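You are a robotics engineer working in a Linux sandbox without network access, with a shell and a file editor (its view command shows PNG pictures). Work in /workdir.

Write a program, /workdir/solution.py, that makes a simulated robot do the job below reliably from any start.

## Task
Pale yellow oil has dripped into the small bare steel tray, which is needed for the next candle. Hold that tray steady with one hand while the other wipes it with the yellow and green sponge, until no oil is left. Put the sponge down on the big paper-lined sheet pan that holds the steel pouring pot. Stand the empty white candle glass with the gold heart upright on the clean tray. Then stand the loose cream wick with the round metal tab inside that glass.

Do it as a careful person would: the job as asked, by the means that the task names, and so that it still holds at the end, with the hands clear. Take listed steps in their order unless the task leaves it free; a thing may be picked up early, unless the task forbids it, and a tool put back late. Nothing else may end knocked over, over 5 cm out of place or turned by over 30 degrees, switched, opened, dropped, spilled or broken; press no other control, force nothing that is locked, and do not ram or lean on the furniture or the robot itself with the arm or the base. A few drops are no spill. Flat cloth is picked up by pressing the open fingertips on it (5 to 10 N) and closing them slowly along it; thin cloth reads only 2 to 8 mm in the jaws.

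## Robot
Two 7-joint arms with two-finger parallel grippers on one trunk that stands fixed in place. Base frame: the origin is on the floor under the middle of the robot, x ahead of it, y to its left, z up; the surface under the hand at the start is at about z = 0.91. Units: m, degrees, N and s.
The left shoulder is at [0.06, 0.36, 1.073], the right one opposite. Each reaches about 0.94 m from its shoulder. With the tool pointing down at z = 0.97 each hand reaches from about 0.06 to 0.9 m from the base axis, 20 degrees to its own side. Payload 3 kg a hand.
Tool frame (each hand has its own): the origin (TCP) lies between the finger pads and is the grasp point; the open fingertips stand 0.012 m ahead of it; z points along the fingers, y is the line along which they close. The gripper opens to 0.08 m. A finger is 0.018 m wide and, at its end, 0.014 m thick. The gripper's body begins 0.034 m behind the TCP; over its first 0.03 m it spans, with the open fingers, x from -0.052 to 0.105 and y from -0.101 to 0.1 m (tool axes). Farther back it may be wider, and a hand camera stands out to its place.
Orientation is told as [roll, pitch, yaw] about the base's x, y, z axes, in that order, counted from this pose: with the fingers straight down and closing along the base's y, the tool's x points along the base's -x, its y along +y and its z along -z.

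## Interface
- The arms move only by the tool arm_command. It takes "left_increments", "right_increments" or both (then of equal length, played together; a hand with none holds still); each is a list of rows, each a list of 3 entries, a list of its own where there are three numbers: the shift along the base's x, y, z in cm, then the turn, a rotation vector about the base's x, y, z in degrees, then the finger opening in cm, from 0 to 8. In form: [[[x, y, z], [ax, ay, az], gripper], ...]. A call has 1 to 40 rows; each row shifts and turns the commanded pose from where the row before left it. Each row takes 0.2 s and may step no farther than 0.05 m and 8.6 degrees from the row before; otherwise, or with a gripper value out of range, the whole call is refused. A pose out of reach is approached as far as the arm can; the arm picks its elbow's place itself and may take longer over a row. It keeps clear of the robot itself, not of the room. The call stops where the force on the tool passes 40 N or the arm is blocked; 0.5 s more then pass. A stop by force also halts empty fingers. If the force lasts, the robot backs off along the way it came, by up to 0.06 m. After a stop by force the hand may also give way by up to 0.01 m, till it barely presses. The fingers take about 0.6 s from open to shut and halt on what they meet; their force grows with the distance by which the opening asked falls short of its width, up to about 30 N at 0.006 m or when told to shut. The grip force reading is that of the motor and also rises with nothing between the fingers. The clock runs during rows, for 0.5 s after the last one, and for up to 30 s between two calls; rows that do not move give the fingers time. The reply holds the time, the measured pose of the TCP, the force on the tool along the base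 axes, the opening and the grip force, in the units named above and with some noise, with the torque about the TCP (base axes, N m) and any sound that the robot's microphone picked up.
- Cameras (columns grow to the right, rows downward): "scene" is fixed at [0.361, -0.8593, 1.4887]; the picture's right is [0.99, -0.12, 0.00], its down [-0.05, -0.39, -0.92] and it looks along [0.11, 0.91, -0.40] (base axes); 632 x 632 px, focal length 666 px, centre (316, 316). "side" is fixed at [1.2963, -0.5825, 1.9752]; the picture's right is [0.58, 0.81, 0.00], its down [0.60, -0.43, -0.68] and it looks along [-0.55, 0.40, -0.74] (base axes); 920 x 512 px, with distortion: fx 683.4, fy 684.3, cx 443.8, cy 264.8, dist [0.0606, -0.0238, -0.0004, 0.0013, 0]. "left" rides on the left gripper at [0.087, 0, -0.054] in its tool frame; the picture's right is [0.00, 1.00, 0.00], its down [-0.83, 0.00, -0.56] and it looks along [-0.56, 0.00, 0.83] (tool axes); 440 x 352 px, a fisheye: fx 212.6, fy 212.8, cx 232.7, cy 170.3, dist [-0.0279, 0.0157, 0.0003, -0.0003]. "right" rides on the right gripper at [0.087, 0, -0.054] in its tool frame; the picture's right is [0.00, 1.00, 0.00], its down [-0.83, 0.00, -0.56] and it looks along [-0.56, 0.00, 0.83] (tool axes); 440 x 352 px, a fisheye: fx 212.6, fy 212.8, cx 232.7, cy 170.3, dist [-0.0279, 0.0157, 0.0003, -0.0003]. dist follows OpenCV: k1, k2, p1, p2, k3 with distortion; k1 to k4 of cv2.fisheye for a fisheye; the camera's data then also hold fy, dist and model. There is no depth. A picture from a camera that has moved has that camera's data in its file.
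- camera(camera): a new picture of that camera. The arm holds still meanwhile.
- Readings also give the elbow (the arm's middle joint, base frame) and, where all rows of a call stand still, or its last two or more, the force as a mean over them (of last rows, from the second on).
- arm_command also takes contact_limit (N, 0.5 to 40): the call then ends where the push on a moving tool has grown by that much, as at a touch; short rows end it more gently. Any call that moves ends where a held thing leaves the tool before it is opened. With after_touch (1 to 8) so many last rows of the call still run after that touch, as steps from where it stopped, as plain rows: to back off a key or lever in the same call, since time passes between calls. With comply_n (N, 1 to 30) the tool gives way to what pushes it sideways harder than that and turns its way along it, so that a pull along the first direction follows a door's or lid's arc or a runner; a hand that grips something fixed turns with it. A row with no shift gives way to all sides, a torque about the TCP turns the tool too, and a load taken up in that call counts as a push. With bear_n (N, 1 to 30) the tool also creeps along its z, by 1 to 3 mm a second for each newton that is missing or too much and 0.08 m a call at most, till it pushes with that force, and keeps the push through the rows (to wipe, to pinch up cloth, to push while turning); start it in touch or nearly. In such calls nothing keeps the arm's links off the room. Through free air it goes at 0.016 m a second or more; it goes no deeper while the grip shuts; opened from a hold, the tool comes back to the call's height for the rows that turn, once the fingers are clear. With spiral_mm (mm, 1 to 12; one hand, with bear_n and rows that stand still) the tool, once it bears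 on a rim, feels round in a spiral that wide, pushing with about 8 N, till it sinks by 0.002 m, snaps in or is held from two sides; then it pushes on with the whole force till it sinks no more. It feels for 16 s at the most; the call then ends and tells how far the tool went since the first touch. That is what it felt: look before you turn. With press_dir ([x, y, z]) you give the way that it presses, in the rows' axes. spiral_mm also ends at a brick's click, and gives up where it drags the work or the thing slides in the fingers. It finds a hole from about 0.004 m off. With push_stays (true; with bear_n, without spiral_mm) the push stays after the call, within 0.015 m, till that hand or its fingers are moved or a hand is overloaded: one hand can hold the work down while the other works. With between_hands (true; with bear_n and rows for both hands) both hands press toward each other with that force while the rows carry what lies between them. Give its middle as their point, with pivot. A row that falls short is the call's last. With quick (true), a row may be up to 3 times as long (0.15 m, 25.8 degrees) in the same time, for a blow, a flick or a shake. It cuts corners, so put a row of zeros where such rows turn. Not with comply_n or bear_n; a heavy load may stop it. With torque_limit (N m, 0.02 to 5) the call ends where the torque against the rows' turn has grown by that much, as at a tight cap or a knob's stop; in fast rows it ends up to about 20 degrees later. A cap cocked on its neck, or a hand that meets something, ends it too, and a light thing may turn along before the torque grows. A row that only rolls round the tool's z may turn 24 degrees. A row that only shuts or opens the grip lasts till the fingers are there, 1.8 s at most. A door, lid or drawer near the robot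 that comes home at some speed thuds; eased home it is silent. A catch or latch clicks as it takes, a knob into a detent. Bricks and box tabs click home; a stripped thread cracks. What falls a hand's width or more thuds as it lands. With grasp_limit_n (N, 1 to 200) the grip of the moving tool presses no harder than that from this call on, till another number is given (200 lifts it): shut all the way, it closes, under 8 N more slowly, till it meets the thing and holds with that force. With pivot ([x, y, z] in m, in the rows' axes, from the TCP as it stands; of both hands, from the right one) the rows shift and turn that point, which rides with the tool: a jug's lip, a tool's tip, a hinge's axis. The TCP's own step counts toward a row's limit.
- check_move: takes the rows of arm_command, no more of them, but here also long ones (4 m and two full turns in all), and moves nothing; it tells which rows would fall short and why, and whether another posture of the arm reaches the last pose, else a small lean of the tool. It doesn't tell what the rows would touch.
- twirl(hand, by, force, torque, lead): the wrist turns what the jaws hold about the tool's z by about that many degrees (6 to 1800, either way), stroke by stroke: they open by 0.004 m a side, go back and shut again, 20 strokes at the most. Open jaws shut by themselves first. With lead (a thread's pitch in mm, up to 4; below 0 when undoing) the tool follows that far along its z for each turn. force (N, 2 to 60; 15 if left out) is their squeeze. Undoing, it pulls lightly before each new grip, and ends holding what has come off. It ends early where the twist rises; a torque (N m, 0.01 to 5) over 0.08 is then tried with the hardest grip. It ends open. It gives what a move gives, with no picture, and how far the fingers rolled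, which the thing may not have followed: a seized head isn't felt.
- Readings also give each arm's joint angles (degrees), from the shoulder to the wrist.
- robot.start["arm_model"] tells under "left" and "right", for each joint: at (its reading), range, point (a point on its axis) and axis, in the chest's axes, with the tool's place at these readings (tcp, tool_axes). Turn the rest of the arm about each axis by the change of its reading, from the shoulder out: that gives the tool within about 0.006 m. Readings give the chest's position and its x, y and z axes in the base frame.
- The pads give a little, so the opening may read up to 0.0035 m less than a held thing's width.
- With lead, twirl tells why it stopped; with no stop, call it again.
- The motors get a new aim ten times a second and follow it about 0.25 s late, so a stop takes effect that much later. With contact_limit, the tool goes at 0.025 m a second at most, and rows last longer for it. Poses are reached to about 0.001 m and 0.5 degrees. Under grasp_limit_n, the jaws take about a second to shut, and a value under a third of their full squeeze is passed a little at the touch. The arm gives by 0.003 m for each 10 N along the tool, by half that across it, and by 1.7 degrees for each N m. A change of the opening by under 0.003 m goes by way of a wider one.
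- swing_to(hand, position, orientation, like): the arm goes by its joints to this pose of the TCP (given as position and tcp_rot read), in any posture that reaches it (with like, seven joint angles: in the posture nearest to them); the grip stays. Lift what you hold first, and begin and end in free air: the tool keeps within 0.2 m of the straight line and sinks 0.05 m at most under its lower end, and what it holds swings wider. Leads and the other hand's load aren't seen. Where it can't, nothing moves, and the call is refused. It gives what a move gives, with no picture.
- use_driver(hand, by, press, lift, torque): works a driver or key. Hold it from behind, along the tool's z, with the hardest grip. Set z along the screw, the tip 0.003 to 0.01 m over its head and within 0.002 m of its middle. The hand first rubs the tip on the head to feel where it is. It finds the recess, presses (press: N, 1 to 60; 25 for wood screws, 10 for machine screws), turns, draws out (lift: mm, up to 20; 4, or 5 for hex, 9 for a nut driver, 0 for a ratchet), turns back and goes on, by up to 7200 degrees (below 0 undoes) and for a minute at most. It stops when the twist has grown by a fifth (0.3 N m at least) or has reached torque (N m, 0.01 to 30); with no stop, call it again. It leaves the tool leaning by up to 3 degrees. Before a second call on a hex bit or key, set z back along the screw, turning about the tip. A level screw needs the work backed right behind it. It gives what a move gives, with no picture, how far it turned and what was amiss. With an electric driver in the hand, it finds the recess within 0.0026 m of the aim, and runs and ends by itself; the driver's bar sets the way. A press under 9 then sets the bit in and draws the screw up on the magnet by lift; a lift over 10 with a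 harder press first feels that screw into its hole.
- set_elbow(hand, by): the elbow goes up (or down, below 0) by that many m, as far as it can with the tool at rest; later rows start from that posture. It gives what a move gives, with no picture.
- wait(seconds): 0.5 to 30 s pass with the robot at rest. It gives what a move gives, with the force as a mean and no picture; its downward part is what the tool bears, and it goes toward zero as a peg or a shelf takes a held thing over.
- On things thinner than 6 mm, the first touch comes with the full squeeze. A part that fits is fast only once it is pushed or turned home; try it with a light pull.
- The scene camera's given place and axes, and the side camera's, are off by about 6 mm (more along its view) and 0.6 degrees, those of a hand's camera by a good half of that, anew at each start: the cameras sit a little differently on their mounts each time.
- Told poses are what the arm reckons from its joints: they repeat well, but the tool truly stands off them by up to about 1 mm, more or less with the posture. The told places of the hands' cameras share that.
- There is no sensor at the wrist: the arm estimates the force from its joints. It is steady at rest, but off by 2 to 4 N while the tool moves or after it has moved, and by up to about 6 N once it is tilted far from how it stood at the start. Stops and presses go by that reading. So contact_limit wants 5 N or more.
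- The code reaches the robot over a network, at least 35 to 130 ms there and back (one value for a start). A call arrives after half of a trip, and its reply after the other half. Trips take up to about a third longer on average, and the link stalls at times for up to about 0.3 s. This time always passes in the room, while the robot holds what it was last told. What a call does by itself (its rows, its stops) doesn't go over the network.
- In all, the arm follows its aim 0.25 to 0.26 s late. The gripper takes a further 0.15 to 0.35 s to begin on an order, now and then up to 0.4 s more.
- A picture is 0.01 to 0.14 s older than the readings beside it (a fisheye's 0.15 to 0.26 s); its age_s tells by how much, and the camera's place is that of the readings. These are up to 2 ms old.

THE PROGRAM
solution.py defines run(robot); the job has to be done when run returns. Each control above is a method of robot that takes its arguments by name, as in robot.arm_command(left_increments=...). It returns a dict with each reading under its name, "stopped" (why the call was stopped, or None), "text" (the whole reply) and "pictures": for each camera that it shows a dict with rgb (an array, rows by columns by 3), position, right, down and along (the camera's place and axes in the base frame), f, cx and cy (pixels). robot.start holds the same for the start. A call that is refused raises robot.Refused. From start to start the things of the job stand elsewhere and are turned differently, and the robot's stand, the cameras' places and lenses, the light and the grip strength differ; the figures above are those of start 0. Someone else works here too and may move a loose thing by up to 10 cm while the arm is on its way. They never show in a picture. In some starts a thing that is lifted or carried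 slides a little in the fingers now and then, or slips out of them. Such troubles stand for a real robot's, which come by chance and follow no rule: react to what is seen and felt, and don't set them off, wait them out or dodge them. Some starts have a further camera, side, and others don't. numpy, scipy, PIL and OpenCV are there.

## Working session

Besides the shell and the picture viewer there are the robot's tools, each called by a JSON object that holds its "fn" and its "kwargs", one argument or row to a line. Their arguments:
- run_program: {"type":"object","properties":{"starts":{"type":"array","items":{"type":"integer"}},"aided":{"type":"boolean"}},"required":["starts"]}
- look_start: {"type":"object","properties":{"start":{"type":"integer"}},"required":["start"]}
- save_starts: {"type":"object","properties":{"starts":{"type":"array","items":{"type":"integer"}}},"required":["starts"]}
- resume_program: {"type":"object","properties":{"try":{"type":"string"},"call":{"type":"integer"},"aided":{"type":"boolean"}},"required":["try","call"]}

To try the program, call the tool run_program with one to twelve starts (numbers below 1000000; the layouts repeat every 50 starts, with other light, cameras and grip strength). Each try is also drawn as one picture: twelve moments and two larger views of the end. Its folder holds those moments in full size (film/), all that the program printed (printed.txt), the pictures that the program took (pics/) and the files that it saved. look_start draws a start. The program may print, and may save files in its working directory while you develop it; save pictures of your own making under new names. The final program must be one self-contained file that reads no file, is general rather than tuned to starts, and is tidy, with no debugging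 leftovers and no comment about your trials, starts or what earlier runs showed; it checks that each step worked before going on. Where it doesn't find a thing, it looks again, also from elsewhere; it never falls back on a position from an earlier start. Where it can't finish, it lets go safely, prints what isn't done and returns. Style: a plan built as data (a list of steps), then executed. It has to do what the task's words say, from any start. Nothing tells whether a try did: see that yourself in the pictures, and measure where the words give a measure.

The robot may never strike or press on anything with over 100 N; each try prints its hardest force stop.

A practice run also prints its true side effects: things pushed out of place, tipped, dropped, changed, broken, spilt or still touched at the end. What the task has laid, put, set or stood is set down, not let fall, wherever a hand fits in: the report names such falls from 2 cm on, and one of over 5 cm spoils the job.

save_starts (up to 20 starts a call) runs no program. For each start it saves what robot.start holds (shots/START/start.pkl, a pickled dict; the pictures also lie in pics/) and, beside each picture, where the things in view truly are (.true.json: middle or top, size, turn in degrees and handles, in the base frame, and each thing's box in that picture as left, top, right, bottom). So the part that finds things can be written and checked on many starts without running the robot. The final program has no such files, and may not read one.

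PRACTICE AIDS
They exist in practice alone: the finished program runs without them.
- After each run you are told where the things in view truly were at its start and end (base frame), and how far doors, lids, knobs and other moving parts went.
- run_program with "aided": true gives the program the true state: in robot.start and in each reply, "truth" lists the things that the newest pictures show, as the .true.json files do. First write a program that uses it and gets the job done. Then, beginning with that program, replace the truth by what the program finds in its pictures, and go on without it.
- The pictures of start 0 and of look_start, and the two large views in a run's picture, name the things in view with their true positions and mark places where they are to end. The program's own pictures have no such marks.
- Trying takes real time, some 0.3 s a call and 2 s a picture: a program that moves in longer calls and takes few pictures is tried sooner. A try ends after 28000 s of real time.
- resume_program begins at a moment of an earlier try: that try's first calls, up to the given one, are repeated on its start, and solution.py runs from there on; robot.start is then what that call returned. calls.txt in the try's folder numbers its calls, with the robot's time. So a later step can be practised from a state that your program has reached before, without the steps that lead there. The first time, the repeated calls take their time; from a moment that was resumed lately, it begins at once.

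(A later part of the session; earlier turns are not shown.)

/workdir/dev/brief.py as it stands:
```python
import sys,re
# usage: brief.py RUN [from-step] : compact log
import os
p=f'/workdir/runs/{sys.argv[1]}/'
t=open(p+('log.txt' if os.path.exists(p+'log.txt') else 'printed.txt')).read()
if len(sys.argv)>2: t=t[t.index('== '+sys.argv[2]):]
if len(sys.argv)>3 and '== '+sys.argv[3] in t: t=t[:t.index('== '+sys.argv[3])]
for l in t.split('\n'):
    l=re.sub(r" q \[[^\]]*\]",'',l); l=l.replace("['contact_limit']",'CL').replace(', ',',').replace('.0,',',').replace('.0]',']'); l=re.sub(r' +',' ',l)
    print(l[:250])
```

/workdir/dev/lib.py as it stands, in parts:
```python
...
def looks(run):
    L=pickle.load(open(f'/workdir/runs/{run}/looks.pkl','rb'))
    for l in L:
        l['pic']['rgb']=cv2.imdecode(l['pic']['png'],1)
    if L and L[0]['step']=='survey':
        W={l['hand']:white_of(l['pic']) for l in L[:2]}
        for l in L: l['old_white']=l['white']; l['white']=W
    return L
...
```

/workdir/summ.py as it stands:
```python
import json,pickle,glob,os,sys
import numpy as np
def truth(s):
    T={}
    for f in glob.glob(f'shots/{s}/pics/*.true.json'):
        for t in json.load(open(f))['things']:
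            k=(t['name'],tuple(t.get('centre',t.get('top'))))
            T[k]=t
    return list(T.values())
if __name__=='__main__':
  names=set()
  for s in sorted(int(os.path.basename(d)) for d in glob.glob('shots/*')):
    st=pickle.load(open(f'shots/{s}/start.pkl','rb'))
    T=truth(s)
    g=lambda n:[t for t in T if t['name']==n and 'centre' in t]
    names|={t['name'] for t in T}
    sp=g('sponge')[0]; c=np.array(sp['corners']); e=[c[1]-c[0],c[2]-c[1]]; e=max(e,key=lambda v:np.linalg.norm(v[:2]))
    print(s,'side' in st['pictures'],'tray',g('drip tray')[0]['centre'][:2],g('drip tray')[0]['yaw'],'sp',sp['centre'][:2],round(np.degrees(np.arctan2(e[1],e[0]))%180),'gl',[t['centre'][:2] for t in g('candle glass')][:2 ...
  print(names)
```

{"fn": "run_program", "kwargs": {
  "starts": [328,335,317,303,311,312,308,329,320,324]
}}

```text
start 328: the program ran to its end; ended at 165 s after 105 calls; force stops 0; side effects: none; picture: runs/070_start328/film.png
truly, at the start (base frame, m): sponge middle [0.467, -0.154, 0.926]; drip tray middle [0.454, 0.12, 0.915], turned 126.0 degrees; front sheet pan top [0.785, -0.074, 0.912], turned -91.0 degrees; candle glass middle [0.766, -0.009, 0.956], turned -91.0 degrees; drip tray top [0.452, 0.118, 0.912], turned 126.0 degrees; tabbed wick middle [0.799, -0.077, 0.918], turned -91.0 degrees; stirring stick middle [0.788, -0.193, 0.914], turned -2.0 degrees; stirring stick middle [0.79, -0.244, 0.914], turned -3.0 degrees; sheet pan middle [0.785, -0.074, 0.923], turned -91.0 degrees; curled label strip middle [0.682, 0.031, 0.927], turned -91.0 degrees; parchment liner middle [0.793, -0.074, 0.914], its own corners [[0.64, 0.137, 0.913], [0.635, -0.281, 0.913], [0.939, -0.263, 0.932], [0.943, 0.111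, 0.93]], 100% lying open; beaker middle [0.884, -0.186, 0.947], turned 95.0 degrees; beaker middle [0.888, -0.243, 0.947], turned 95.0 degrees; kitchen scale tare button middle [0.644, 0.465, 0.929], slid to -0.0 (shut 0.0, open 0.002); candle glass middle [0.768, 0.093, 0.956], turned -91.0 degrees
truly, at the end (base frame, m): sponge middle [0.7, -0.147, 0.929]; drip tray middle [0.454, 0.12, 0.915], turned 126.0 degrees; front sheet pan top [0.785, -0.074, 0.912], turned -91.0 degrees; candle glass middle [0.456, 0.124, 0.957], turned -76.0 degrees; drip tray top [0.451, 0.118, 0.912], turned 126.0 degrees; tabbed wick middle [0.459, 0.124, 1.005], turned 52.0 degrees; kitchen scale tare button middle [0.644, 0.465, 0.929], slid to -0.0 (shut 0.0, open 0.002); fig candle middle [0.68, -0.61, 0.954], turned -90.0 degrees; tool drawer middle [0.537, -0.48, 0.829], slid to 0.0 (shut 0.0, open 0.3); thermometer key middle [0.65, 0.662, 0.924], slid to -0.0 (shut 0.0, open 0.002)
truly, parts that move: kitchen scale tare button slides from 0 (shut) to 2 (open) mm: -0 at the start, -0 to -0 on the way, -0 at the end; label drawer slides from 0 (shut) to 300 (open) mm: 0 at the start, 0 to 0 on the way, 0 at the end; tool drawer slides from 0 (shut) to 300 (open) mm: 0 at the start, 0 to 0 on the way, 0 at the end; thermometer key slides from 0 (shut) to 2 (open) mm: -0 at the start, -0 to -0 on the way, -0 at the end
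Done.
END t 164.7

start 335: the program ran to its end; ended at 166 s after 107 calls; force stops 0; side effects: none; picture: runs/070_start335/film.png
truly, at the start (base frame, m): sponge middle [0.467, -0.163, 0.926]; drip tray middle [0.473, 0.113, 0.915], turned 150.0 degrees; front sheet pan top [0.785, -0.074, 0.912], turned -91.0 degrees; candle glass middle [0.766, -0.009, 0.956], turned -91.0 degrees; drip tray top [0.472, 0.11, 0.912], turned 150.0 degrees; tabbed wick middle [0.799, -0.077, 0.918], turned -91.0 degrees; curled label strip middle [0.682, 0.031, 0.927], turned -91.0 degrees; candle glass middle [0.768, 0.093, 0.956], turned -91.0 degrees; kitchen scale tare button middle [0.644, 0.465, 0.929], slid to -0.0 (shut 0.0, open 0.002); label drawer middle [0.537, 0.28, 0.829], slid to 0.0 (shut 0.0, open 0.3); pouring pot middle [0.869, 0.03, 0.972], turned 89.0 degrees
truly, at the end (base frame, m): sponge middle [0.703, -0.147, 0.929]; drip tray middle [0.473, 0.113, 0.915], turned 150.0 degrees; front sheet pan top [0.785, -0.074, 0.912], turned -91.0 degrees; candle glass middle [0.474, 0.116, 0.957], turned -72.0 degrees; drip tray top [0.472, 0.111, 0.912], turned 150.0 degrees; tabbed wick middle [0.476, 0.119, 1.005], turned 58.0 degrees; kitchen scale tare button middle [0.644, 0.465, 0.929], slid to -0.0 (shut 0.0, open 0.002); fig candle middle [0.68, -0.61, 0.954], turned -90.0 degrees; tool drawer middle [0.537, -0.48, 0.829], slid to 0.0 (shut 0.0, open 0.3); probe thermometer middle [0.65, 0.76, 0.917], turned -90.0 degrees
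truly, parts that move: kitchen scale tare button slides from 0 (shut) to 2 (open) mm: -0 at the start, -0 to -0 on the way, -0 at the end; label drawer slides from 0 (shut) to 300 (open) mm: 0 at the start, 0 to 0 on the way, 0 at the end; tool drawer slides from 0 (shut) to 300 (open) mm: 0 at the start, 0 to 0 on the way, 0 at the end; thermometer key slides from 0 (shut) to 2 (open) mm: -0 at the start, -0 to -0 on the way, -0 at the end
Done.
END t 166.3

start 317: the program ran to its end; ended at 164 s after 107 calls; force stops 0; side effects: none; picture: runs/070_start317/film.png
truly, at the start (base frame, m): sponge middle [0.466, -0.141, 0.926]; drip tray middle [0.476, 0.137, 0.915], turned -97.0 degrees; front sheet pan top [0.785, -0.074, 0.912], turned -91.0 degrees; candle glass middle [0.766, -0.009, 0.956], turned -91.0 degrees; drip tray top [0.479, 0.137, 0.912], turned -97.0 degrees; tabbed wick middle [0.799, -0.077, 0.918], turned -91.0 degrees; stirring stick middle [0.79, -0.244, 0.914], turned -3.0 degrees; stirring stick middle [0.788, -0.193, 0.914], turned -2.0 degrees; kitchen scale tare button middle [0.644, 0.465, 0.929], slid to -0.0 (shut 0.0, open 0.002); candle glass middle [0.768, 0.093, 0.956], turned -91.0 degrees; sheet pan middle [0.785, -0.074, 0.923], turned -91.0 degrees; beaker middle [0.888, -0.243, 0.947], turned 95.0 degrees; beaker middle [0.884, -0.186, 0.947], turned 95.0 degrees; parchment liner middle [0.793, -0.074, 0.914], its own corners [[0.64, 0.137, 0.913], [0.635, -0.281, 0.913], [0.939, -0.263, 0.932], [0.943, 0.111, 0.93]], 100% lying open; curled label strip middle [0.682, 0.031, 0.927], turned -91.0 degrees; kitchen scale middle [0.73, 0.52, 0.919], turned -90.0 degrees
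truly, at the end (base frame, m): sponge middle [0.699, -0.142, 0.929]; drip tray middle [0.476, 0.137, 0.915], turned -97.0 degrees; front sheet pan top [0.785, -0.074, 0.912], turned -91.0 degrees; candle glass middle [0.475, 0.141, 0.957], turned -71.0 degrees; drip tray top [0.479, 0.137, 0.912], turned -97.0 degrees; tabbed wick middle [0.481, 0.139, 1.005], turned 42.0 degrees; kitchen scale tare button middle [0.644, 0.465, 0.929], slid to -0.0 (shut 0.0, open 0.002); fig candle middle [0.68, -0.61, 0.954], turned -90.0 degrees; tool drawer middle [0.537, -0.48, 0.829], slid to 0.0 (shut 0.0, open 0.3); thermometer key middle [0.65, 0.662, 0.924], slid to -0.0 (shut 0.0, open 0.002); probe thermometer middle [0.65, 0.76, 0.917], turned -90.0 degrees
truly, parts that move: kitchen scale tare button slides from 0 (shut) to 2 (open) mm: -0 at the start, -0 to -0 on the way, -0 at the end; label drawer slides from 0 (shut) to 300 (open) mm: 0 at the start, 0 to 0 on the way, 0 at the end; tool drawer slides from 0 (shut) to 300 (open) mm: 0 at the start, 0 to 0 on the way, 0 at the end; thermometer key slides from 0 (shut) to 2 (open) mm: -0 at the start, -0 to -0 on the way, -0 at the end
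Done.
END t 164.1

start 303: the program ran to its end; ended at 165 s after 108 calls; force stops 0; side effects: none; picture: runs/070_start303/film.png
truly, at the start (base frame, m): sponge middle [0.511, -0.031, 0.926]; drip tray middle [0.452, 0.125, 0.915], turned 179.0 degrees; front sheet pan top [0.785, -0.074, 0.912], turned -91.0 degrees; candle glass middle [0.766, -0.009, 0.956], turned -91.0 degrees; drip tray top [0.452, 0.122, 0.912], turned 179.0 degrees; tabbed wick middle [0.799, -0.077, 0.918], turned -91.0 degrees; curled label strip middle [0.682, 0.031, 0.927], turned -91.0 degrees; kitchen scale tare button middle [0.644, 0.465, 0.929], slid to -0.0 (shut 0.0, open 0.002); candle glass middle [0.768, 0.093, 0.956], turned -91.0 degrees; stirring stick middle [0.788, -0.193, 0.914], turned -2.0 degrees; stirring stick middle [0.79, -0.244, 0.914], turned -3.0 degrees
truly, at the end (base frame, m): sponge middle [0.696, -0.142, 0.929]; drip tray middle [0.452, 0.125, 0.915], turned 179.0 degrees; front sheet pan top [0.785, -0.074, 0.912], turned -91.0 degrees; candle glass middle [0.449, 0.127, 0.957], turned -80.0 degrees; drip tray top [0.452, 0.122, 0.912], turned 179.0 degrees; tabbed wick middle [0.451, 0.127, 1.005], turned 54.0 degrees; kitchen scale tare button middle [0.644, 0.465, 0.929], slid to -0.0 (shut 0.0, open 0.002); fig candle middle [0.68, -0.61, 0.954], turned -90.0 degrees; tool drawer middle [0.537, -0.48, 0.829], slid to 0.0 (shut 0.0, open 0.3); thermometer key middle [0.65, 0.662, 0.924], slid to -0.0 (shut 0.0, open 0.002); probe thermometer middle [0.65, 0.76, 0.917], turned -90.0 degrees
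truly, parts that move: kitchen scale tare button slides from 0 (shut) to 2 (open) mm: -0 at the start, -0 to -0 on the way, -0 at the end; label drawer slides from 0 (shut) to 300 (open) mm: 0 at the start, 0 to 0 on the way, 0 at the end; thermometer key slides from 0 (shut) to 2 (open) mm: -0 at the start, -0 to -0 on the way, -0 at the end; tool drawer slides from 0 (shut) to 300 (open) mm: 0 at the start, 0 to 0 on the way, 0 at the end
Done.
END t 165.4

start 311: the program ran to its end; ended at 336 s after 209 calls; force stops 0; side effects: wick a1 is still touched; picture: runs/070_start311/film.png
truly, at the start (base frame, m): sponge middle [0.481, -0.128, 0.926]; drip tray middle [0.52, 0.18, 0.915], turned -90.0 degrees; front sheet pan top [0.835, -0.024, 0.912], turned -91.0 degrees; candle glass middle [0.816, 0.041, 0.956], turned -91.0 degrees; drip tray top [0.523, 0.18, 0.912], turned -90.0 degrees; tabbed wick middle [0.849, -0.027, 0.918], turned -91.0 degrees; stirring stick middle [0.84, -0.194, 0.914], turned -3.0 degrees; stirring stick middle [0.838, -0.143, 0.914], turned -2.0 degrees; kitchen scale tare button middle [0.694, 0.515, 0.929], slid to -0.0 (shut 0.0, open 0.002); curled label strip middle [0.732, 0.081, 0.927], turned -91.0 degrees; candle glass middle [0.818, 0.143, 0.956], turned -91.0 degrees; sheet pan middle [0.835, -0.024, 0.923], turned -91.0 degrees
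truly, at the end (base frame, m): sponge middle [0.75, -0.097, 0.929]; drip tray middle [0.52, 0.18, 0.915], turned -90.0 degrees; front sheet pan top [0.835, -0.024, 0.912], turned -91.0 degrees; candle glass middle [0.51, 0.152, 0.957], turned -72.0 degrees; drip tray top [0.523, 0.18, 0.912], turned -90.0 degrees; tabbed wick middle [0.368, 0.487, 1.188], turned 34.0 degrees; kitchen scale tare button middle [0.694, 0.515, 0.929], slid to -0.0 (shut 0.0, open 0.002); tool drawer middle [0.587, -0.43, 0.829], slid to 0.0 (shut 0.0, open 0.3); fig candle middle [0.73, -0.56, 0.954], turned -90.0 degrees
truly, parts that move: kitchen scale tare button slides from 0 (shut) to 2 (open) mm: -0 at the start, -0 to -0 on the way, -0 at the end; label drawer slides from 0 (shut) to 300 (open) mm: 0 at the start, 0 to 0 on the way, 0 at the end; tool drawer slides from 0 (shut) to 300 (open) mm: 0 at the start, 0 to 0 on the way, 0 at the end; thermometer key slides from 0 (shut) to 2 (open) mm: -0 at the start, -0 to -0 on the way, -0 at the end
stand the wick in the glass: the wick has left the left hand
stand the wick in the glass: the wick can't be seen
stand the wick in the glass: the wick can't be seen
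stand the wick in the glass: the wick can't be seen
stand the wick in the glass: the wick can't be seen
stand the wick in the glass: the wick can't be seen
Not done: stand the wick in the glass
END t 336.0

start 312: the program ran to its end; ended at 161 s after 105 calls; force stops 0; side effects: none; picture: runs/070_start312/film.png
truly, at the start (base frame, m): sponge middle [0.438, -0.128, 0.926]; drip tray middle [0.47, 0.18, 0.915], turned -90.0 degrees; front sheet pan top [0.785, -0.024, 0.912], turned -91.0 degrees; candle glass middle [0.766, 0.041, 0.956], turned -91.0 degrees; drip tray top [0.473, 0.18, 0.912], turned -90.0 degrees; tabbed wick middle [0.799, -0.027, 0.918], turned -91.0 degrees; candle glass middle [0.768, 0.143, 0.956], turned -91.0 degrees; curled label strip middle [0.682, 0.081, 0.927], turned -91.0 degrees; kitchen scale tare button middle [0.644, 0.515, 0.929], slid to -0.0 (shut 0.0, open 0.002); pouring pot middle [0.869, 0.08, 0.972], turned 89.0 degrees; label drawer middle [0.537, 0.33, 0.829], slid to 0.0 (shut 0.0, open 0.3)
truly, at the end (base frame, m): sponge middle [0.703, -0.099, 0.929]; drip tray middle [0.47, 0.18, 0.915], turned -90.0 degrees; front sheet pan top [0.785, -0.024, 0.912], turned -91.0 degrees; candle glass middle [0.468, 0.175, 0.957], turned -69.0 degrees; drip tray top [0.473, 0.18, 0.912], turned -90.0 degrees; tabbed wick middle [0.468, 0.175, 1.005], turned 62.0 degrees; kitchen scale tare button middle [0.644, 0.515, 0.929], slid to -0.0 (shut 0.0, open 0.002); fig candle middle [0.68, -0.56, 0.954], turned -90.0 degrees; tool drawer middle [0.537, -0.43, 0.829], slid to 0.0 (shut 0.0, open 0.3)
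truly, parts that move: kitchen scale tare button slides from 0 (shut) to 2 (open) mm: -0 at the start, -0 to -0 on the way, -0 at the end; label drawer slides from 0 (shut) to 300 (open) mm: 0 at the start, 0 to 0 on the way, 0 at the end; tool drawer slides from 0 (shut) to 300 (open) mm: 0 at the start, 0 to 0 on the way, 0 at the end; thermometer key slides from 0 (shut) to 2 (open) mm: -0 at the start, -0 to -0 on the way, -0 at the end
Done.
END t 161.2

start 308: the program ran to its end; ended at 162 s after 109 calls; force stops 0; side effects: none; picture: runs/070_start308/film.png
truly, at the start (base frame, m): sponge middle [0.538, -0.232, 0.926]; drip tray middle [0.462, 0.078, 0.915], turned -108.0 degrees; front sheet pan top [0.785, -0.124, 0.912], turned -91.0 degrees; candle glass middle [0.766, -0.059, 0.956], turned -91.0 degrees; drip tray top [0.465, 0.077, 0.912], turned -108.0 degrees; tabbed wick middle [0.799, -0.127, 0.918], turned -91.0 degrees; candle glass middle [0.768, 0.043, 0.956], turned -91.0 degrees; curled label strip middle [0.682, -0.019, 0.927], turned -91.0 degrees; stirring stick middle [0.79, -0.294, 0.914], turned -3.0 degrees; kitchen scale tare button middle [0.644, 0.415, 0.929], slid to -0.0 (shut 0.0, open 0.002); pouring pot middle [0.869, -0.02, 0.972], turned 89.0 degrees; stirring stick middle [0.788, -0.243, 0.914], turned -2.0 degrees
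truly, at the end (base frame, m): sponge middle [0.696, -0.193, 0.929]; drip tray middle [0.462, 0.078, 0.915], turned -108.0 degrees; front sheet pan top [0.785, -0.124, 0.912], turned -91.0 degrees; candle glass middle [0.468, 0.079, 0.957], turned -71.0 degrees; drip tray top [0.465, 0.077, 0.912], turned -108.0 degrees; tabbed wick middle [0.469, 0.087, 1.005], turned 49.0 degrees; kitchen scale tare button middle [0.644, 0.415, 0.929], slid to -0.0 (shut 0.0, open 0.002); tool drawer middle [0.537, -0.53, 0.829], slid to 0.0 (shut 0.0, open 0.3); probe thermometer middle [0.65, 0.71, 0.917], turned -90.0 degrees; fig candle middle [0.68, -0.66, 0.954], turned -90.0 degrees
truly, parts that move: kitchen scale tare button slides from 0 (shut) to 2 (open) mm: -0 at the start, -0 to -0 on the way, -0 at the end; label drawer slides from 0 (shut) to 300 (open) mm: 0 at the start, 0 to 0 on the way, 0 at the end; tool drawer slides from 0 (shut) to 300 (open) mm: 0 at the start, 0 to 0 on the way, 0 at the end; thermometer key slides from 0 (shut) to 2 (open) mm: -0 at the start, -0 to -0 on the way, -0 at the end
Done.
END t 162.3

start 329: the program ran to its end; ended at 157 s after 105 calls; force stops 0; side effects: none; picture: runs/070_start329/film.png
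truly, at the start (base frame, m): sponge middle [0.447, -0.005, 0.926]; drip tray middle [0.42, 0.18, 0.915], turned -90.0 degrees; front sheet pan top [0.735, -0.024, 0.912], turned -91.0 degrees; candle glass middle [0.716, 0.041, 0.956], turned -91.0 degrees; drip tray top [0.423, 0.18, 0.912], turned -90.0 degrees; tabbed wick middle [0.749, -0.027, 0.918], turned -91.0 degrees; stirring stick middle [0.738, -0.143, 0.914], turned -2.0 degrees; stirring stick middle [0.74, -0.194, 0.914], turned -3.0 degrees; sheet pan middle [0.735, -0.024, 0.923], turned -91.0 degrees; curled label strip middle [0.632, 0.081, 0.927], turned -91.0 degrees; parchment liner middle [0.743, -0.024, 0.914], its own corners [[0.59, 0.187, 0.913], [0.585, -0.231, 0.913], [0.889, -0.213, 0.932], [0.893, 0.161, 0.93]], 100% lying open; beaker middle [0.834, -0.136, 0.947], turned 95.0 degrees; kitchen scale tare button middle [0.594, 0.515, 0.929], slid to -0.0 (shut 0.0, open 0.002); beaker middle [0.838, -0.193, 0.947], turned 95.0 degrees; candle glass middle [0.718, 0.143, 0.956], turned -91.0 degrees; pouring pot middle [0.819, 0.08, 0.972], turned 89.0 degrees
truly, at the end (base frame, m): sponge middle [0.651, -0.094, 0.929]; drip tray middle [0.42, 0.18, 0.915], turned -90.0 degrees; front sheet pan top [0.735, -0.024, 0.912], turned -91.0 degrees; candle glass middle [0.417, 0.185, 0.957], turned -72.0 degrees; drip tray top [0.423, 0.18, 0.912], turned -90.0 degrees; tabbed wick middle [0.416, 0.186, 1.005], turned 60.0 degrees; kitchen scale tare button middle [0.594, 0.515, 0.929], slid to -0.0 (shut 0.0, open 0.002); fig candle middle [0.63, -0.56, 0.954], turned -90.0 degrees; tool drawer middle [0.487, -0.43, 0.829], slid to 0.0 (shut 0.0, open 0.3); pine candle middle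 [0.65, -0.68, 0.954], turned -90.0 degrees; thermometer key middle [0.6, 0.712, 0.924], slid to -0.0 (shut 0.0, open 0.002); kitchen scale middle [0.68, 0.57, 0.919], turned -90.0 degrees; probe thermometer middle [0.6, 0.81, 0.917], turned -90.0 degrees; wooden lid middle [0.63, -0.8, 1.0], turned -90.0 degrees
truly, parts that move: kitchen scale tare button slides from 0 (shut) to 2 (open) mm: -0 at the start, -0 to -0 on the way, -0 at the end; label drawer slides from 0 (shut) to 300 (open) mm: 0 at the start, 0 to 0 on the way, 0 at the end; tool drawer slides from 0 (shut) to 300 (open) mm: 0 at the start, 0 to 0 on the way, 0 at the end; thermometer key slides from 0 (shut) to 2 (open) mm: -0 at the start, -0 to -0 on the way, -0 at the end
Done.
END t 157.3

start 320: the program ran to its end; ended at 162 s after 109 calls; force stops 0; side effects: none; picture: runs/070_start320/film.png
truly, at the start (base frame, m): sponge middle [0.435, -0.075, 0.926]; drip tray middle [0.412, 0.148, 0.915], turned -31.0 degrees; front sheet pan top [0.735, -0.074, 0.912], turned -91.0 degrees; candle glass middle [0.716, -0.009, 0.956], turned -91.0 degrees; drip tray top [0.414, 0.15, 0.912], turned -31.0 degrees; tabbed wick middle [0.749, -0.077, 0.918], turned -91.0 degrees; curled label strip middle [0.632, 0.031, 0.927], turned -91.0 degrees; stirring stick middle [0.738, -0.193, 0.914], turned -2.0 degrees; sheet pan middle [0.735, -0.074, 0.923], turned -91.0 degrees; stirring stick middle [0.74, -0.244, 0.914], turned -3.0 degrees; parchment liner middle [0.743, -0.074, 0.914], its own corners [[0.59, 0.137, 0.913], [0.585, -0.281, 0.913], [0.889, -0.263, 0.932], [0.893, 0.111, 0.93]], 100% lying open; beaker middle [0.834, -0.186, 0.947], turned 95.0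 degrees; beaker middle [0.838, -0.243, 0.947], turned 95.0 degrees
truly, at the end (base frame, m): sponge middle [0.646, -0.143, 0.929]; drip tray middle [0.412, 0.148, 0.915], turned -31.0 degrees; front sheet pan top [0.735, -0.074, 0.912], turned -91.0 degrees; candle glass middle [0.415, 0.15, 0.957], turned -74.0 degrees; drip tray top [0.413, 0.15, 0.912], turned -31.0 degrees; tabbed wick middle [0.429, 0.172, 1.006], turned 57.0 degrees; kitchen scale tare button middle [0.594, 0.465, 0.929], slid to -0.0 (shut 0.0, open 0.002); fig candle middle [0.63, -0.61, 0.954], turned -90.0 degrees; thermometer key middle [0.6, 0.662, 0.924], slid to -0.0 (shut 0.0, open 0.002); tool drawer middle [0.487, -0.48, 0.829], slid to 0.0 (shut 0.0, open 0.3); probe thermometer middle [0.6, 0.76, 0.917], turned -90.0 degrees; kitchen scale middle [0.68, 0.52, 0.919], turned -90.0 degrees; pine candle middle [0.65, -0.73, 0.954], turned -90.0 degrees
truly, parts that move: kitchen scale tare button slides from 0 (shut) to 2 (open) mm: -0 at the start, -0 to -0 on the way, -0 at the end; label drawer slides from 0 (shut) to 300 (open) mm: 0 at the start, 0 to 0 on the way, 0 at the end; thermometer key slides from 0 (shut) to 2 (open) mm: -0 at the start, -0 to -0 on the way, -0 at the end; tool drawer slides from 0 (shut) to 300 (open) mm: 0 at the start, 0 to 0 on the way, 0 at the end
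Done.
END t 162.2

start 324: the program ran to its end; ended at 161 s after 99 calls; force stops 0; side effects: none; picture: runs/070_start324/film.png
truly, at the start (base frame, m): sponge middle [0.447, -0.192, 0.926]; drip tray middle [0.517, 0.149, 0.915], turned -173.0 degrees; front sheet pan top [0.835, -0.074, 0.912], turned -91.0 degrees; candle glass middle [0.816, -0.009, 0.956], turned -91.0 degrees; drip tray top [0.517, 0.146, 0.912], turned -173.0 degrees; tabbed wick middle [0.849, -0.077, 0.918], turned -91.0 degrees
truly, at the end (base frame, m): sponge middle [0.748, -0.144, 0.929]; drip tray middle [0.517, 0.149, 0.915], turned -173.0 degrees; front sheet pan top [0.835, -0.074, 0.912], turned -91.0 degrees; candle glass middle [0.517, 0.153, 0.957], turned -82.0 degrees; drip tray top [0.517, 0.146, 0.912], turned -173.0 degrees; tabbed wick middle [0.467, -0.135, 0.915], turned -31.0 degrees; kitchen scale tare button middle [0.694, 0.465, 0.929], slid to -0.0 (shut 0.0, open 0.002); tool drawer middle [0.587, -0.48, 0.829], slid to 0.0 (shut 0.0, open 0.3)
truly, parts that move: label drawer slides from 0 (shut) to 300 (open) mm: 0 at the start, 0 to 0 on the way, 0 at the end; tool drawer slides from 0 (shut) to 300 (open) mm: 0 at the start, 0 to 0 on the way, 0 at the end; kitchen scale tare button slides from 0 (shut) to 2 (open) mm: -0 at the start, -0 to -0 on the way, -0 at the end; thermometer key slides from 0 (shut) to 2 (open) mm: -0 at the start, -0 to -0 on the way, -0 at the end
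stand the wick in the glass: the wick isn't seen hanging from the fingers as it should
stand the wick in the glass: the wick isn't seen hanging from the fingers as it should
stand the wick in the glass: the wick isn't seen hanging from the fingers as it should
stand the wick in the glass: the wick isn't seen hanging from the fingers as it should
stand the wick in the glass: the wick isn't seen hanging from the fingers as it should
stand the wick in the glass: the wick isn't seen hanging from the fingers as it should
Not done: stand the wick in the glass
END t 161.2
```

```bash
cd /workdir; grep -h "shut in" runs/070_start*/log.txt | awk '$2=="r"' | grep "0.92" ; for r in 311 324 320; do echo "#### $r"; python dev/brief.py 070_start$r take_wick | cut -c1-200 | head -48; done
```

```text
    101.7 r shut in 1.4 s [0.7552, -0.08, 0.9268] w 0.0015 22.1
     94.0 r shut in 1.4 s [0.7495, -0.1299, 0.9275] w 0.0015 33.7
     95.4 r shut in 1.2 s [0.7977, -0.0277, 0.9275] w 0.0014 30.7
     95.3 r shut in 1.4 s [0.7482, -0.0312, 0.9272] w 0.0015 25.9
     96.6 r shut in 1.4 s [0.7535, -0.0805, 0.9275] w 0.0014 28.6
     98.1 r shut in 1.3 s [0.7002, -0.0775, 0.9269] w 0.0013 38.9
    104.1 r shut in 1.3 s [0.8019, -0.0824, 0.9269] w 0.0012 34.3
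    101.7 r shut in 1.2 s [0.7527, -0.0816, 0.9275] w 0.0014 31.5
     93.0 r shut in 1.2 s [0.7027, -0.032, 0.9278] w 0.0014 29.3
     99.5 r shut in 1.2 s [0.7514, -0.0809, 0.9277] w 0.0012 36.1
#### 311
== take_wick_out_of_glass t=85.6 
== take_wick t=85.6 
 88.3 r n8 [0.775,-0.038,1.0354] [-14,-5,-0] e1.1 F [0,-0.9,-0.1] w 0.0246 0.0 
 88.3 l n5 [0.38,0.5,1.2198] [-45,-0,0] e0.2 F [0.2,0.2,-0.2] w 0.04 0.1 
 > find_lying_wick [17] tab[0.7703,-0.021,0.9215] z[1,-0.05,-0.05] x[-0.06,-0.99,-0.16] mid[0.8454,-0.0288,0.917] fit [0.81,0.81,0.52,0.45,0.42,0.42] 
 90.2 r n3 [0.7982,-0.0276,0.9621] [-15,-5,-0] e0.5 F [-0.2,-0.3,-0.4] w 0.0246 0.0 
 93.2 r n12 [0.7988,-0.0279,0.9262] [-15,-5,0] e8.3 F [1.4,-0.4,0.9] w 0.0246 0.0 CL stopped in row 12 (right hand): touch,as far along as the tool got 
 94.2 r n1 [0.7978,-0.0279,0.928] [-15,-5,-0] e0.5 F [1.9,-1.1,0.3] w 0.0246 0.0 
 95.4 r shut in 1.2 s [0.7977,-0.0277,0.9275] w 0.0014 30.7
 96.6 r n3 [0.7865,-0.0327,0.976] [-15,-5,0] e0.4 F [0.4,-0.4,0.1] w 0.0014 30.9 
== hand_wick_over t=96.6 
 100.3 r n14 [0.4796,-0.1204,1.0595] [63,-45,-0] e0.8 F [0.2,-1.4,-1.1] w 0.0014 30.8 
 100.3 l n12 [0.5007,0.0504,1.205] [-103,-54,11] e0.7 F [1,3.5,-1.5] w 0.04 0.0 
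 101.7 l n3 [0.5511,0.0056,1.1522] [-103,-54,11] e0.0 F [1,2.1,0.6] w 0.04 0.0 
 103.3 l n3 [0.452,0.0124,1.1415] [-103,-54,11] e0.7 F [2.6,2.5,-1.1] w 0.04 0.0 
 > refit_wick [18,19] z[0.149,0.835,0.53] fit [0.44,-0.73,-1.93,0.18,-4.14,-1.05,7.19] T[]
 105.8 l n6 [0.5003,-0.0265,1.1111] [-90,-58,1] e0.4 F [1.7,2.9,-0.6] w 0.04 0.1 
 107.2 l shut in 1.4 s [0.5003,-0.0266,1.111] w 0.0011 30.9
 109.7 r n3 [0.4636,-0.1516,1.0953] [63,-45,-0] e0.6 F [-1,1.9,-2] w 0.0297 0.2 
== hang_wick_over_glass t=109.7 
 113.2 l n13 [0.5201,0.1134,1.16] [-29,0,10] e1.0 F [-0.3,-0.4,-1.1] w 0.0016 31.2 
 113.2 r n7 [0.5154,-0.0848,1.0996] [85,-50,0] e0.6 F [0.5,1.1,-0.8] w 0.0797 0.0 
 115.0 l n5 [0.5184,0.1933,1.1603] [-21,0,10] e0.4 F [0.7,0,-1.3] w 0.0016 31.4 
 > refit_wick [20] z[0.047,-0.036,0.998] fit [0.54,-0.84,-2.46,1.25,3.24,-0.7,-1.29] T[]
 > find_glass [20] [0.5162,0.1895] fit [0.82,-0.27] 
 116.5 l n1 [0.5196,0.196,1.1595] [-20,-3,9] e1.2 F [1,0,-1] w 0.0016 31.1 
 > refit_wick [21] z[0.002,-0.002,1] fit [0.56,-0.75,-2.83,0.5,0.02,-0.33,-1.75] T[]
 > find_glass [21] [0.5192,0.1893] fit [0.84,-0.42] 
 118.6 r n4 [0.5188,0.0699,1.0703] [85,-50,0] e0.8 F [1.1,-1,0.7] w 0.0797 0.0 
 > refit_wick [22] z[0.047,-0.025,0.999] fit [0.39,0.64,-9.39,-3.9,2.91,0.06,-8.04] T[]
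 120.4 r n4 [0.5156,-0.0841,1.0995] [85,-50,-0] e0.6 F [0.1,1.4,0.4] w 0.0797 0.1 
== stand_wick_in_glass t=120.4 
 122.3 l n5 [0.5232,0.1964,1.0811] [-20,-6,9] e0.3 F [0.7,-0.5,1.3] w 0.0016 30.9 
 > refit_wick [23] z[-0.005,-0.002,1] fit [0.45,0.48,-7.82,3.11,-0.46,0.03,0.34] T[]
 > find_glass [23] [0.5186,0.1891] fit [0.87,-0.31] 
 123.8 l n1 [0.5186,0.1877,1.072] [-21,-7,13] e0.8 F [2,0.2,1] w 0.0016 31.0 
 127.3 l n25 [0.5188,0.1876,1.0596] [-21,-7,13] e12.4 F [1.6,-0.7,0.9] w 0.0 25.1 CL stopped in row 15 (left hand): touch,as far along as the tool got 
stand the wick in the glass: the wick has left the left hand
== take_wick_out_of_glass t=127.3 
 130.8 l n4 [0.5167,0.1418,1.1257] [-20,0,-0] e0.8 F [0.5,1.5,0.3] w 0.0 27.0 
 130.8 r n13 [0.38,-0.5,1.2202] [45,-0,-0] e0.2 F [1.1,-0.4,0.8] w 0.0797 0.1 
 132.4 l n3 [0.5485,0.2267,1.125] [-21,-0,0] e0.6 F [1.5,0,0.4] w 0.0 26.5 
 > find_glass [24,25] [0.5072,0.1518] fit [0.79,-0.25] 
 134.6 l n4 [0.5019,0.1037,1.1243] [-25,0,0] e1.2 F [0.4,0.6,-0.4] w 0.0 26.2 
 136.2 l n3 [0.5393,0.1875,1.1247] [-25,-0,0] e1.4 F [-0.9,-0.3,-0.3] w 0.0 26.6 
 > find_glass [26,27] [0.5081,0.1535] fit [0.81,-0.23] 
 > find_wick_in_glass [26,27] None fit [0.22,0.25] 
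== take_wick t=136.2 
#### 324
== take_wick_out_of_glass t=94.6 
== take_wick t=94.6 
 97.4 r n9 [0.7905,-0.0856,1.0365] [-13,-3,-0] e0.9 F [0.6,0.9,0.5] w 0.0239 0.0 
 97.4 l n5 [0.3799,0.5,1.2203] [-45,-0,0] e0.3 F [1.8,-0.5,-1.1] w 0.0738 0.1 
 > find_lying_wick [17] tab[0.7741,-0.0769,0.9215] z[1,0.01,-0.05] x[-0,-0.99,-0.16] mid[0.8495,-0.0803,0.917] fit [0.83,0.83,0.68,0.68,0.68,0.43] 
 99.1 r n3 [0.8018,-0.0811,0.9627] [-12,-3,0] e1.4 F [1.9,1.2,-0.1] w 0.0239 0.0 
 102.0 r n12 [0.8019,-0.0825,0.926] [-12,-3,0] e8.0 F [-1.4,0.5,2.6] w 0.0239 0.1 CL stopped in row 12 (right hand): touch,as far along as the tool got 
 102.8 r n1 [0.8019,-0.0825,0.9269] [-12,-3,0] e0.5 F [-1.2,1.5,1.4] w 0.0239 0.0 
 104.1 r shut in 1.3 s [0.8019,-0.0824,0.9269] w 0.0012 34.3
 105.3 r n3 [0.8027,-0.0815,0.977] [-12,-3,0] e1.4 F [0.8,0.4,-0.9] w 0.0012 34.2 
== hand_wick_over t=105.3 
 108.9 r n14 [0.4788,-0.12,1.0591] [63,-45,-0] e1.5 F [-0.1,-1.7,0.8] w 0.0012 33.9 
 108.9 l n12 [0.4983,0.046,1.2106] [-104,-52,12] e0.9 F [2.2,-0.2,-0.4] w 0.0397 0.0 
 110.4 l n3 [0.5498,0.0033,1.157] [-104,-52,12] e0.7 F [1.3,0.6,-1.5] w 0.0397 0.1 
 111.9 l n3 [0.4511,0.0095,1.1439] [-104,-52,13] e0.7 F [3.6,0.1,-1.4] w 0.0397 0.1 
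 > refit_wick [18,19] z[0.136,0.76,0.636] fit [0.39,-5.2,1.35,0.61,1.42,-1.01,0.03] T[]
 114.3 l n6 [0.4978,-0.0351,1.1232] [-103,-50,12] e0.8 F [1.3,0.2,-2.7] w 0.0397 0.0 
 115.8 l shut in 1.5 s [0.4977,-0.035,1.1231] w 0.0012 34.0
 118.2 r n3 [0.4631,-0.152,1.0945] [63,-45,-0] e1.0 F [1,-1.4,1] w 0.0304 0.2 
== hang_wick_over_glass t=118.2 
 121.5 l n13 [0.5263,0.0861,1.1603] [-31,0,10] e0.5 F [2.8,1.1,0.4] w 0.0015 33.7 
 121.5 r n7 [0.5216,-0.1105,1.0999] [85,-50,0] e0.4 F [-0.7,-3.9,1] w 0.08 0.1 
 123.3 l n5 [0.5247,0.1671,1.159] [-23,-0,10] e1.2 F [0.1,0.9,1.3] w 0.0015 33.7 
 > refit_wick [20] None fit [0.24,-5.1,-1.79,0.27,-0.07,2.32,0.75] T[]
 > refit_wick [20] z[-0.191,0.159,0.969] fit [0.35,-3.69,-0.71,-4.03,-13.77,3.96,-1.01] T[]
 > find_glass [20] [0.5152,0.1462] fit [0.85,-0.3] 
 125.2 l n2 [0.519,0.1534,1.1603] [-25,14,14] e0.4 F [1,-0.3,0] w 0.0015 33.6 
 > refit_wick [21] None fit [0.24,-3.43,2.1,-2.87,0.96,-0.12,-1.02] T[]
 > refit_wick [21] None fit [0.28,-4.49,-1.11,0.69,-13.97,2.54,-2.25] T[]
stand the wick in the glass: the wick isn't seen hanging from the fingers as it should
== take_wick_out_of_glass t=125.2 
== take_wick t=125.2 
== hand_wick_over t=125.2 
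== hang_wick_over_glass t=125.2 
 127.2 l n4 [0.5197,0.0731,1.1599] [-33,14,14] e0.3 F [2.6,1,0.7] w 0.0015 33.8 
 127.2 r n1 [0.5153,-0.1236,1.0997] [85,-50,-0] e0.4 F [0.5,-2.5,0.3] w 0.08 0.2 
 129.0 l n5 [0.519,0.1532,1.1598] [-25,14,14] e0.3 F [0.4,-1.3,0.6] w 0.0015 34.3 
 > refit_wick [22] None fit [0.24,-4.35,2.77,-3.47,1.16,-0.87,0.2] T[]
 > refit_wick [22] None fit [0.26,-4.74,-3,-1.18,-12.72,2.48,-2.16] T[]
stand the wick in the glass: the wick isn't seen hanging from the fingers as it should
== take_wick_out_of_glass t=129.0 
== take_wick t=129.0 
== hand_wick_over t=129.0 
== hang_wick_over_glass t=129.0 
 130.9 l n4 [0.5194,0.0723,1.16] [-33,14,15] e0.6 F [1.3,0.3,1.6] w 0.0015 33.7 
 130.9 r n1 [0.5152,-0.1245,1.0999] [85,-50,-0] e0.7 F [-0.8,-1.5,-0.6] w 0.08 0.0 
 132.7 l n5 [0.5192,0.1537,1.1596] [-25,14,14] e0.6 F [2.2,0.4,0.3] w 0.0015 34.0 
 > refit_wick [23] None fit [0.24,-4.24,3.05,-2.6,1.23,-0.49,-0.09] T[]
#### 320
== take_wick_out_of_glass t=88.8 
== take_wick t=88.8 
 91.5 r n9 [0.6996,-0.0779,1.0348] [-14,-3,-0] e1.4 F [0.9,-1.5,-0.8] w 0.0243 0.0 
 91.5 l n5 [0.3801,0.4993,1.2202] [-45,-0,0] e0.7 F [1,-0.1,-0.2] w 0.04 0.1 
 > find_lying_wick [18] tab[0.6726,-0.0719,0.9215] z[1,-0.01,-0.05] x[-0.02,-0.99,-0.16] mid[0.7479,-0.0765,0.917] fit [0.89,0.89,0.57,0.57,0.46,0.46] 
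 93.1 r n3 [0.7006,-0.0779,0.962] [-12,-3,0] e0.2 F [0.1,-1.9,-1.1] w 0.0243 0.1 
 96.0 r n11 [0.7003,-0.0777,0.9255] [-13,-3,-0] e7.5 F [-0.9,-0.8,-2.8] w 0.0243 0.0 CL stopped in row 11 (right hand): touch,as far along as the tool got 
 96.8 r n1 [0.7001,-0.0776,0.9269] [-13,-3,0] e0.4 F [0.6,1,-0.4] w 0.0243 0.0 
 98.1 r shut in 1.3 s [0.7002,-0.0775,0.9269] w 0.0013 38.9
 99.3 r n3 [0.7011,-0.078,0.9764] [-12,-3,0] e0.8 F [0,0,-3.1] w 0.0013 38.9 
== hand_wick_over t=99.3 
 102.9 r n14 [0.4795,-0.1198,1.0599] [63,-45,-0] e0.5 F [-2.1,2.3,-1.3] w 0.0013 38.7 
 102.9 l n12 [0.4983,0.0461,1.2105] [-104,-52,12] e0.9 F [1.8,0.7,-0.5] w 0.04 0.1 
 104.3 l n3 [0.5499,0.0026,1.1572] [-104,-52,12] e0.3 F [1.5,-0.8,-0.7] w 0.04 0.1 
 105.8 l n3 [0.4508,0.0102,1.1439] [-104,-52,12] e0.6 F [1,1.1,1] w 0.04 0.1 
 > refit_wick [19,20] z[0.137,0.782,0.609] fit [0.42,-0.7,1.33,-2.12,-0.27,-1.55,-0.85] T[]
 108.1 l n6 [0.4978,-0.0325,1.1202] [-105,-52,14] e0.8 F [2.8,0.6,0.9] w 0.04 0.1 
 109.6 l shut in 1.5 s [0.4984,-0.0322,1.1201] w 0.0006 39.3
 112.0 r n3 [0.4627,-0.1507,1.0947] [63,-45,0] e0.4 F [-0.6,1.9,-2.5] w 0.0294 0.1 
== hang_wick_over_glass t=112.0 
 115.3 l n13 [0.4215,0.0809,1.16] [-39,0,10] e1.2 F [1.3,0.1,-0.6] w 0.0019 38.7 
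 115.3 r n7 [0.416,-0.1153,1.1002] [85,-50,-0] e0.8 F [-0.8,-1,-2.2] w 0.0794 0.0 
 117.1 l n5 [0.4186,0.161,1.1599] [-30,0,10] e0.9 F [1.8,-1.4,-1.5] w 0.0019 39.0 
 > refit_wick [21] z[-0.041,-0.069,0.997] fit [0.45,-1.09,0.81,-3.86,-0.14,-4.57,0.86] T[]
 > find_glass [21] [0.4134,0.1456] fit [0.83,-0.39] 
 118.5 l n1 [0.4172,0.1527,1.1602] [-31,0,6] e0.4 F [0.4,-0.6,-0.5] w 0.0019 38.9 
 > refit_wick [22] z[-0.007,0.001,1] fit [0.47,-1.9,1.83,-3.19,-0.24,0.06,-0.17] T[]
 > find_glass [22] [0.4117,0.1469] fit [0.85,-0.43] 
 120.6 r n4 [0.4115,0.0273,1.0699] [85,-50,0] e0.4 F [-1.6,0.9,-3] w 0.0794 0.1 
 > refit_wick [23] z[0.001,-0.004,1] fit [0.42,2.04,3.01,-6.64,0.5,-0.03,-1.34] T[]
 122.2 r n4 [0.4148,-0.1155,1.0996] [85,-50,0] e0.6 F [-1.6,2.6,-2.5] w 0.0794 0.1 
== stand_wick_in_glass t=122.2 
 124.0 l n5 [0.4166,0.1538,1.0809] [-31,-0,6] e0.7 F [1.4,-0.5,-1.5] w 0.0016 38.7 
 > refit_wick [24] z[-0.003,0.008,1] fit [0.53,-1.6,0.83,-3.87,-0.26,0.09,-0.03] T[]
 > find_glass [24] [0.4131,0.1447] fit [0.83,-0.3] 
 125.4 l n1 [0.4122,0.1439,1.0722] [-31,0,10] e0.5 F [0.6,-0.5,0.3] w 0.0016 39.1 
 128.2 l n25 [0.4123,0.1431,1.0633] [-31,0,10] e16.1 F [-0.5,-1.3,-0.5] w 0.0016 38.7 CL stopped in row 11 (left hand): touch,as far along as the tool got 
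 129.3 l n3 [0.4121,0.1437,1.0676] [-31,0,10] e0.7 F [1.3,0.4,-0.9] w 0.0016 38.9 
 131.2 l n21 [0.4126,0.143,1.0634] [-31,0,10] e16.2 F [0,-0.6,-0.2] w 0.0016 39.3 CL stopped in row 6 (left hand): touch,as far along as the tool got 
 151.2 l n4 [0.4076,0.1363,1.1122] [-31,0,10] e0.6 F [0.6,-0.3,0] w 0.0579 0.0 
== check_wick_in_glass t=151.2 
 154.3 l n2 [0.4025,0.0985,1.1256] [-31,0,-0] e0.6 F [1.1,1.5,0] w 0.0579 0.0 
 154.3 r n12 [0.3794,-0.5007,1.2206] [45,0,-0] e1.1 F [-0.8,-2.4,-2.2] w 0.0794 0.1 
 155.9 l n3 [0.4495,0.1755,1.1243] [-31,0,-0] e0.8 F [1.1,-1.6,-0.5] w 0.0579 0.1 
 155.9 r n1 [0.3807,-0.5003,1.2197] [45,0,-0] e0.8 F [-0.1,0.4,-0.8] w 0.0794 0.0 
 > find_glass [25,26] [0.4152,0.1493] fit [0.81,-0.16] 
 > find_wick_in_glass [25,26] tab[0.4304,0.1728,0.931] z[-0.04,-0.06,1] x[0.53,0.85,0.07] mid[0.4298,0.172,1.0066] fit [0.3,0.38] 
== put_back t=155.9 
```

```bash
cd /workdir/dev; cat lib.py; python - <<'EOF'
from lib import *
ims=[]
for run,ks in (('070_start324',[18,19,20,21]),('070_start320',[21,24,25,26])):
    L=looks(run)
    for k in ks:
        ims.append(cv2.imdecode(L[k]['pic']['png'],1)[...,::-1])
rows=[np.hstack(ims[:4]),np.hstack(ims[4:])]
cv2.imwrite('/tmp/m.png',np.vstack(rows)[...,::-1])
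EOF
```

```text
import sys,glob,time,json,os; sys.path[:0]=['/workdir','/workdir/dev']
from summ import truth; from io_ import load; from mont import mont
for f in sorted(glob.glob('/workdir/src/[a-d]_*.py')): exec(compile(open(f).read(),f,'exec'))
def thing(T,name): return [t for t in T if t['name']==name and 'centre' in t]
def spyaw(sp):
    k=np.array(sp['corners']); return bearing(max([k[1]-k[0],k[2]-k[1]],key=lambda v:length(v[:2])))
import pickle
def start_views(s):
    S=pickle.load(open(f'/workdir/shots/{s}/start.pkl','rb')); V={}
    P={h:Pose(S[h+'_position'],*S[h+'_tcp_rot'][::-1]) for h in HANDS}
    for h in HANDS:
        f=finger_balls(0.08); f[:,:3]=P[h].position+f[:,:3]@P[h].axes.T
        V[h]=View(S['pictures'][h],white_of(S['pictures'][h]),np.vstack([f,arm_balls(OTHER[h],P[OTHER[h]],0.08)])); V[h].rgb=S['pictures'][h]['rgb']
    return V
def show(layer): return ((np.clip(layer,-1,1)+1)*127).astype(np.uint8)
def run_view(run,name,start=None):
    p=load(f'/workdir/runs/{run}/pics/{name}'); h=name.split('_')[1]
    w=white_of(load(f"/workdir/runs/{start or run}/pics/000_{h}"))
    v=View(p,w); v.rgb=p['rgb']; return v
def draw_wick(v,w,im=None,col=(255,0,0)):
    im=v.rgb[...,::-1].copy() if im is None else im
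    if w is None: return im
    for q in v.project(np.vstack([w.position+wick_shape(np.linspace(0,WICK_LENGTH,12))@w.axes.T,w.position+TAB_RADIUS*heading(np.arange(0,360,45))@w.axes.T])): cv2.circle(im,tuple(np.rint(q).astype(int)),1,col,-1)
    return im
def looks(run):
    L=pickle.load(open(f'/workdir/runs/{run}/looks.pkl','rb'))
    for l in L:
        l['pic']['rgb']=cv2.imdecode(l['pic']['png'],1)
    if L and L[0]['step']=='survey':
        W={l['hand']:white_of(l['pic']) for l in L[:2]}
        for l in L: l['old_white']=l['white']; l['white']=W
    return L
class FakeRobot:
    pass
def arms_of(l):
    a=Arms.__new__(Arms); a.readings=l['readings']; a.white=l['white']; a.load=l['load']; a.opening=l['opening']; return a
def lview(l):
    v=arms_of(l).view(l['hand'],l['pic']); v.rgb=l['pic']['rgb']; return v
def ltruth(l,name):
    return thing(l['pic'].get('truth') or l['readings'].get('truth') or [],name)
```

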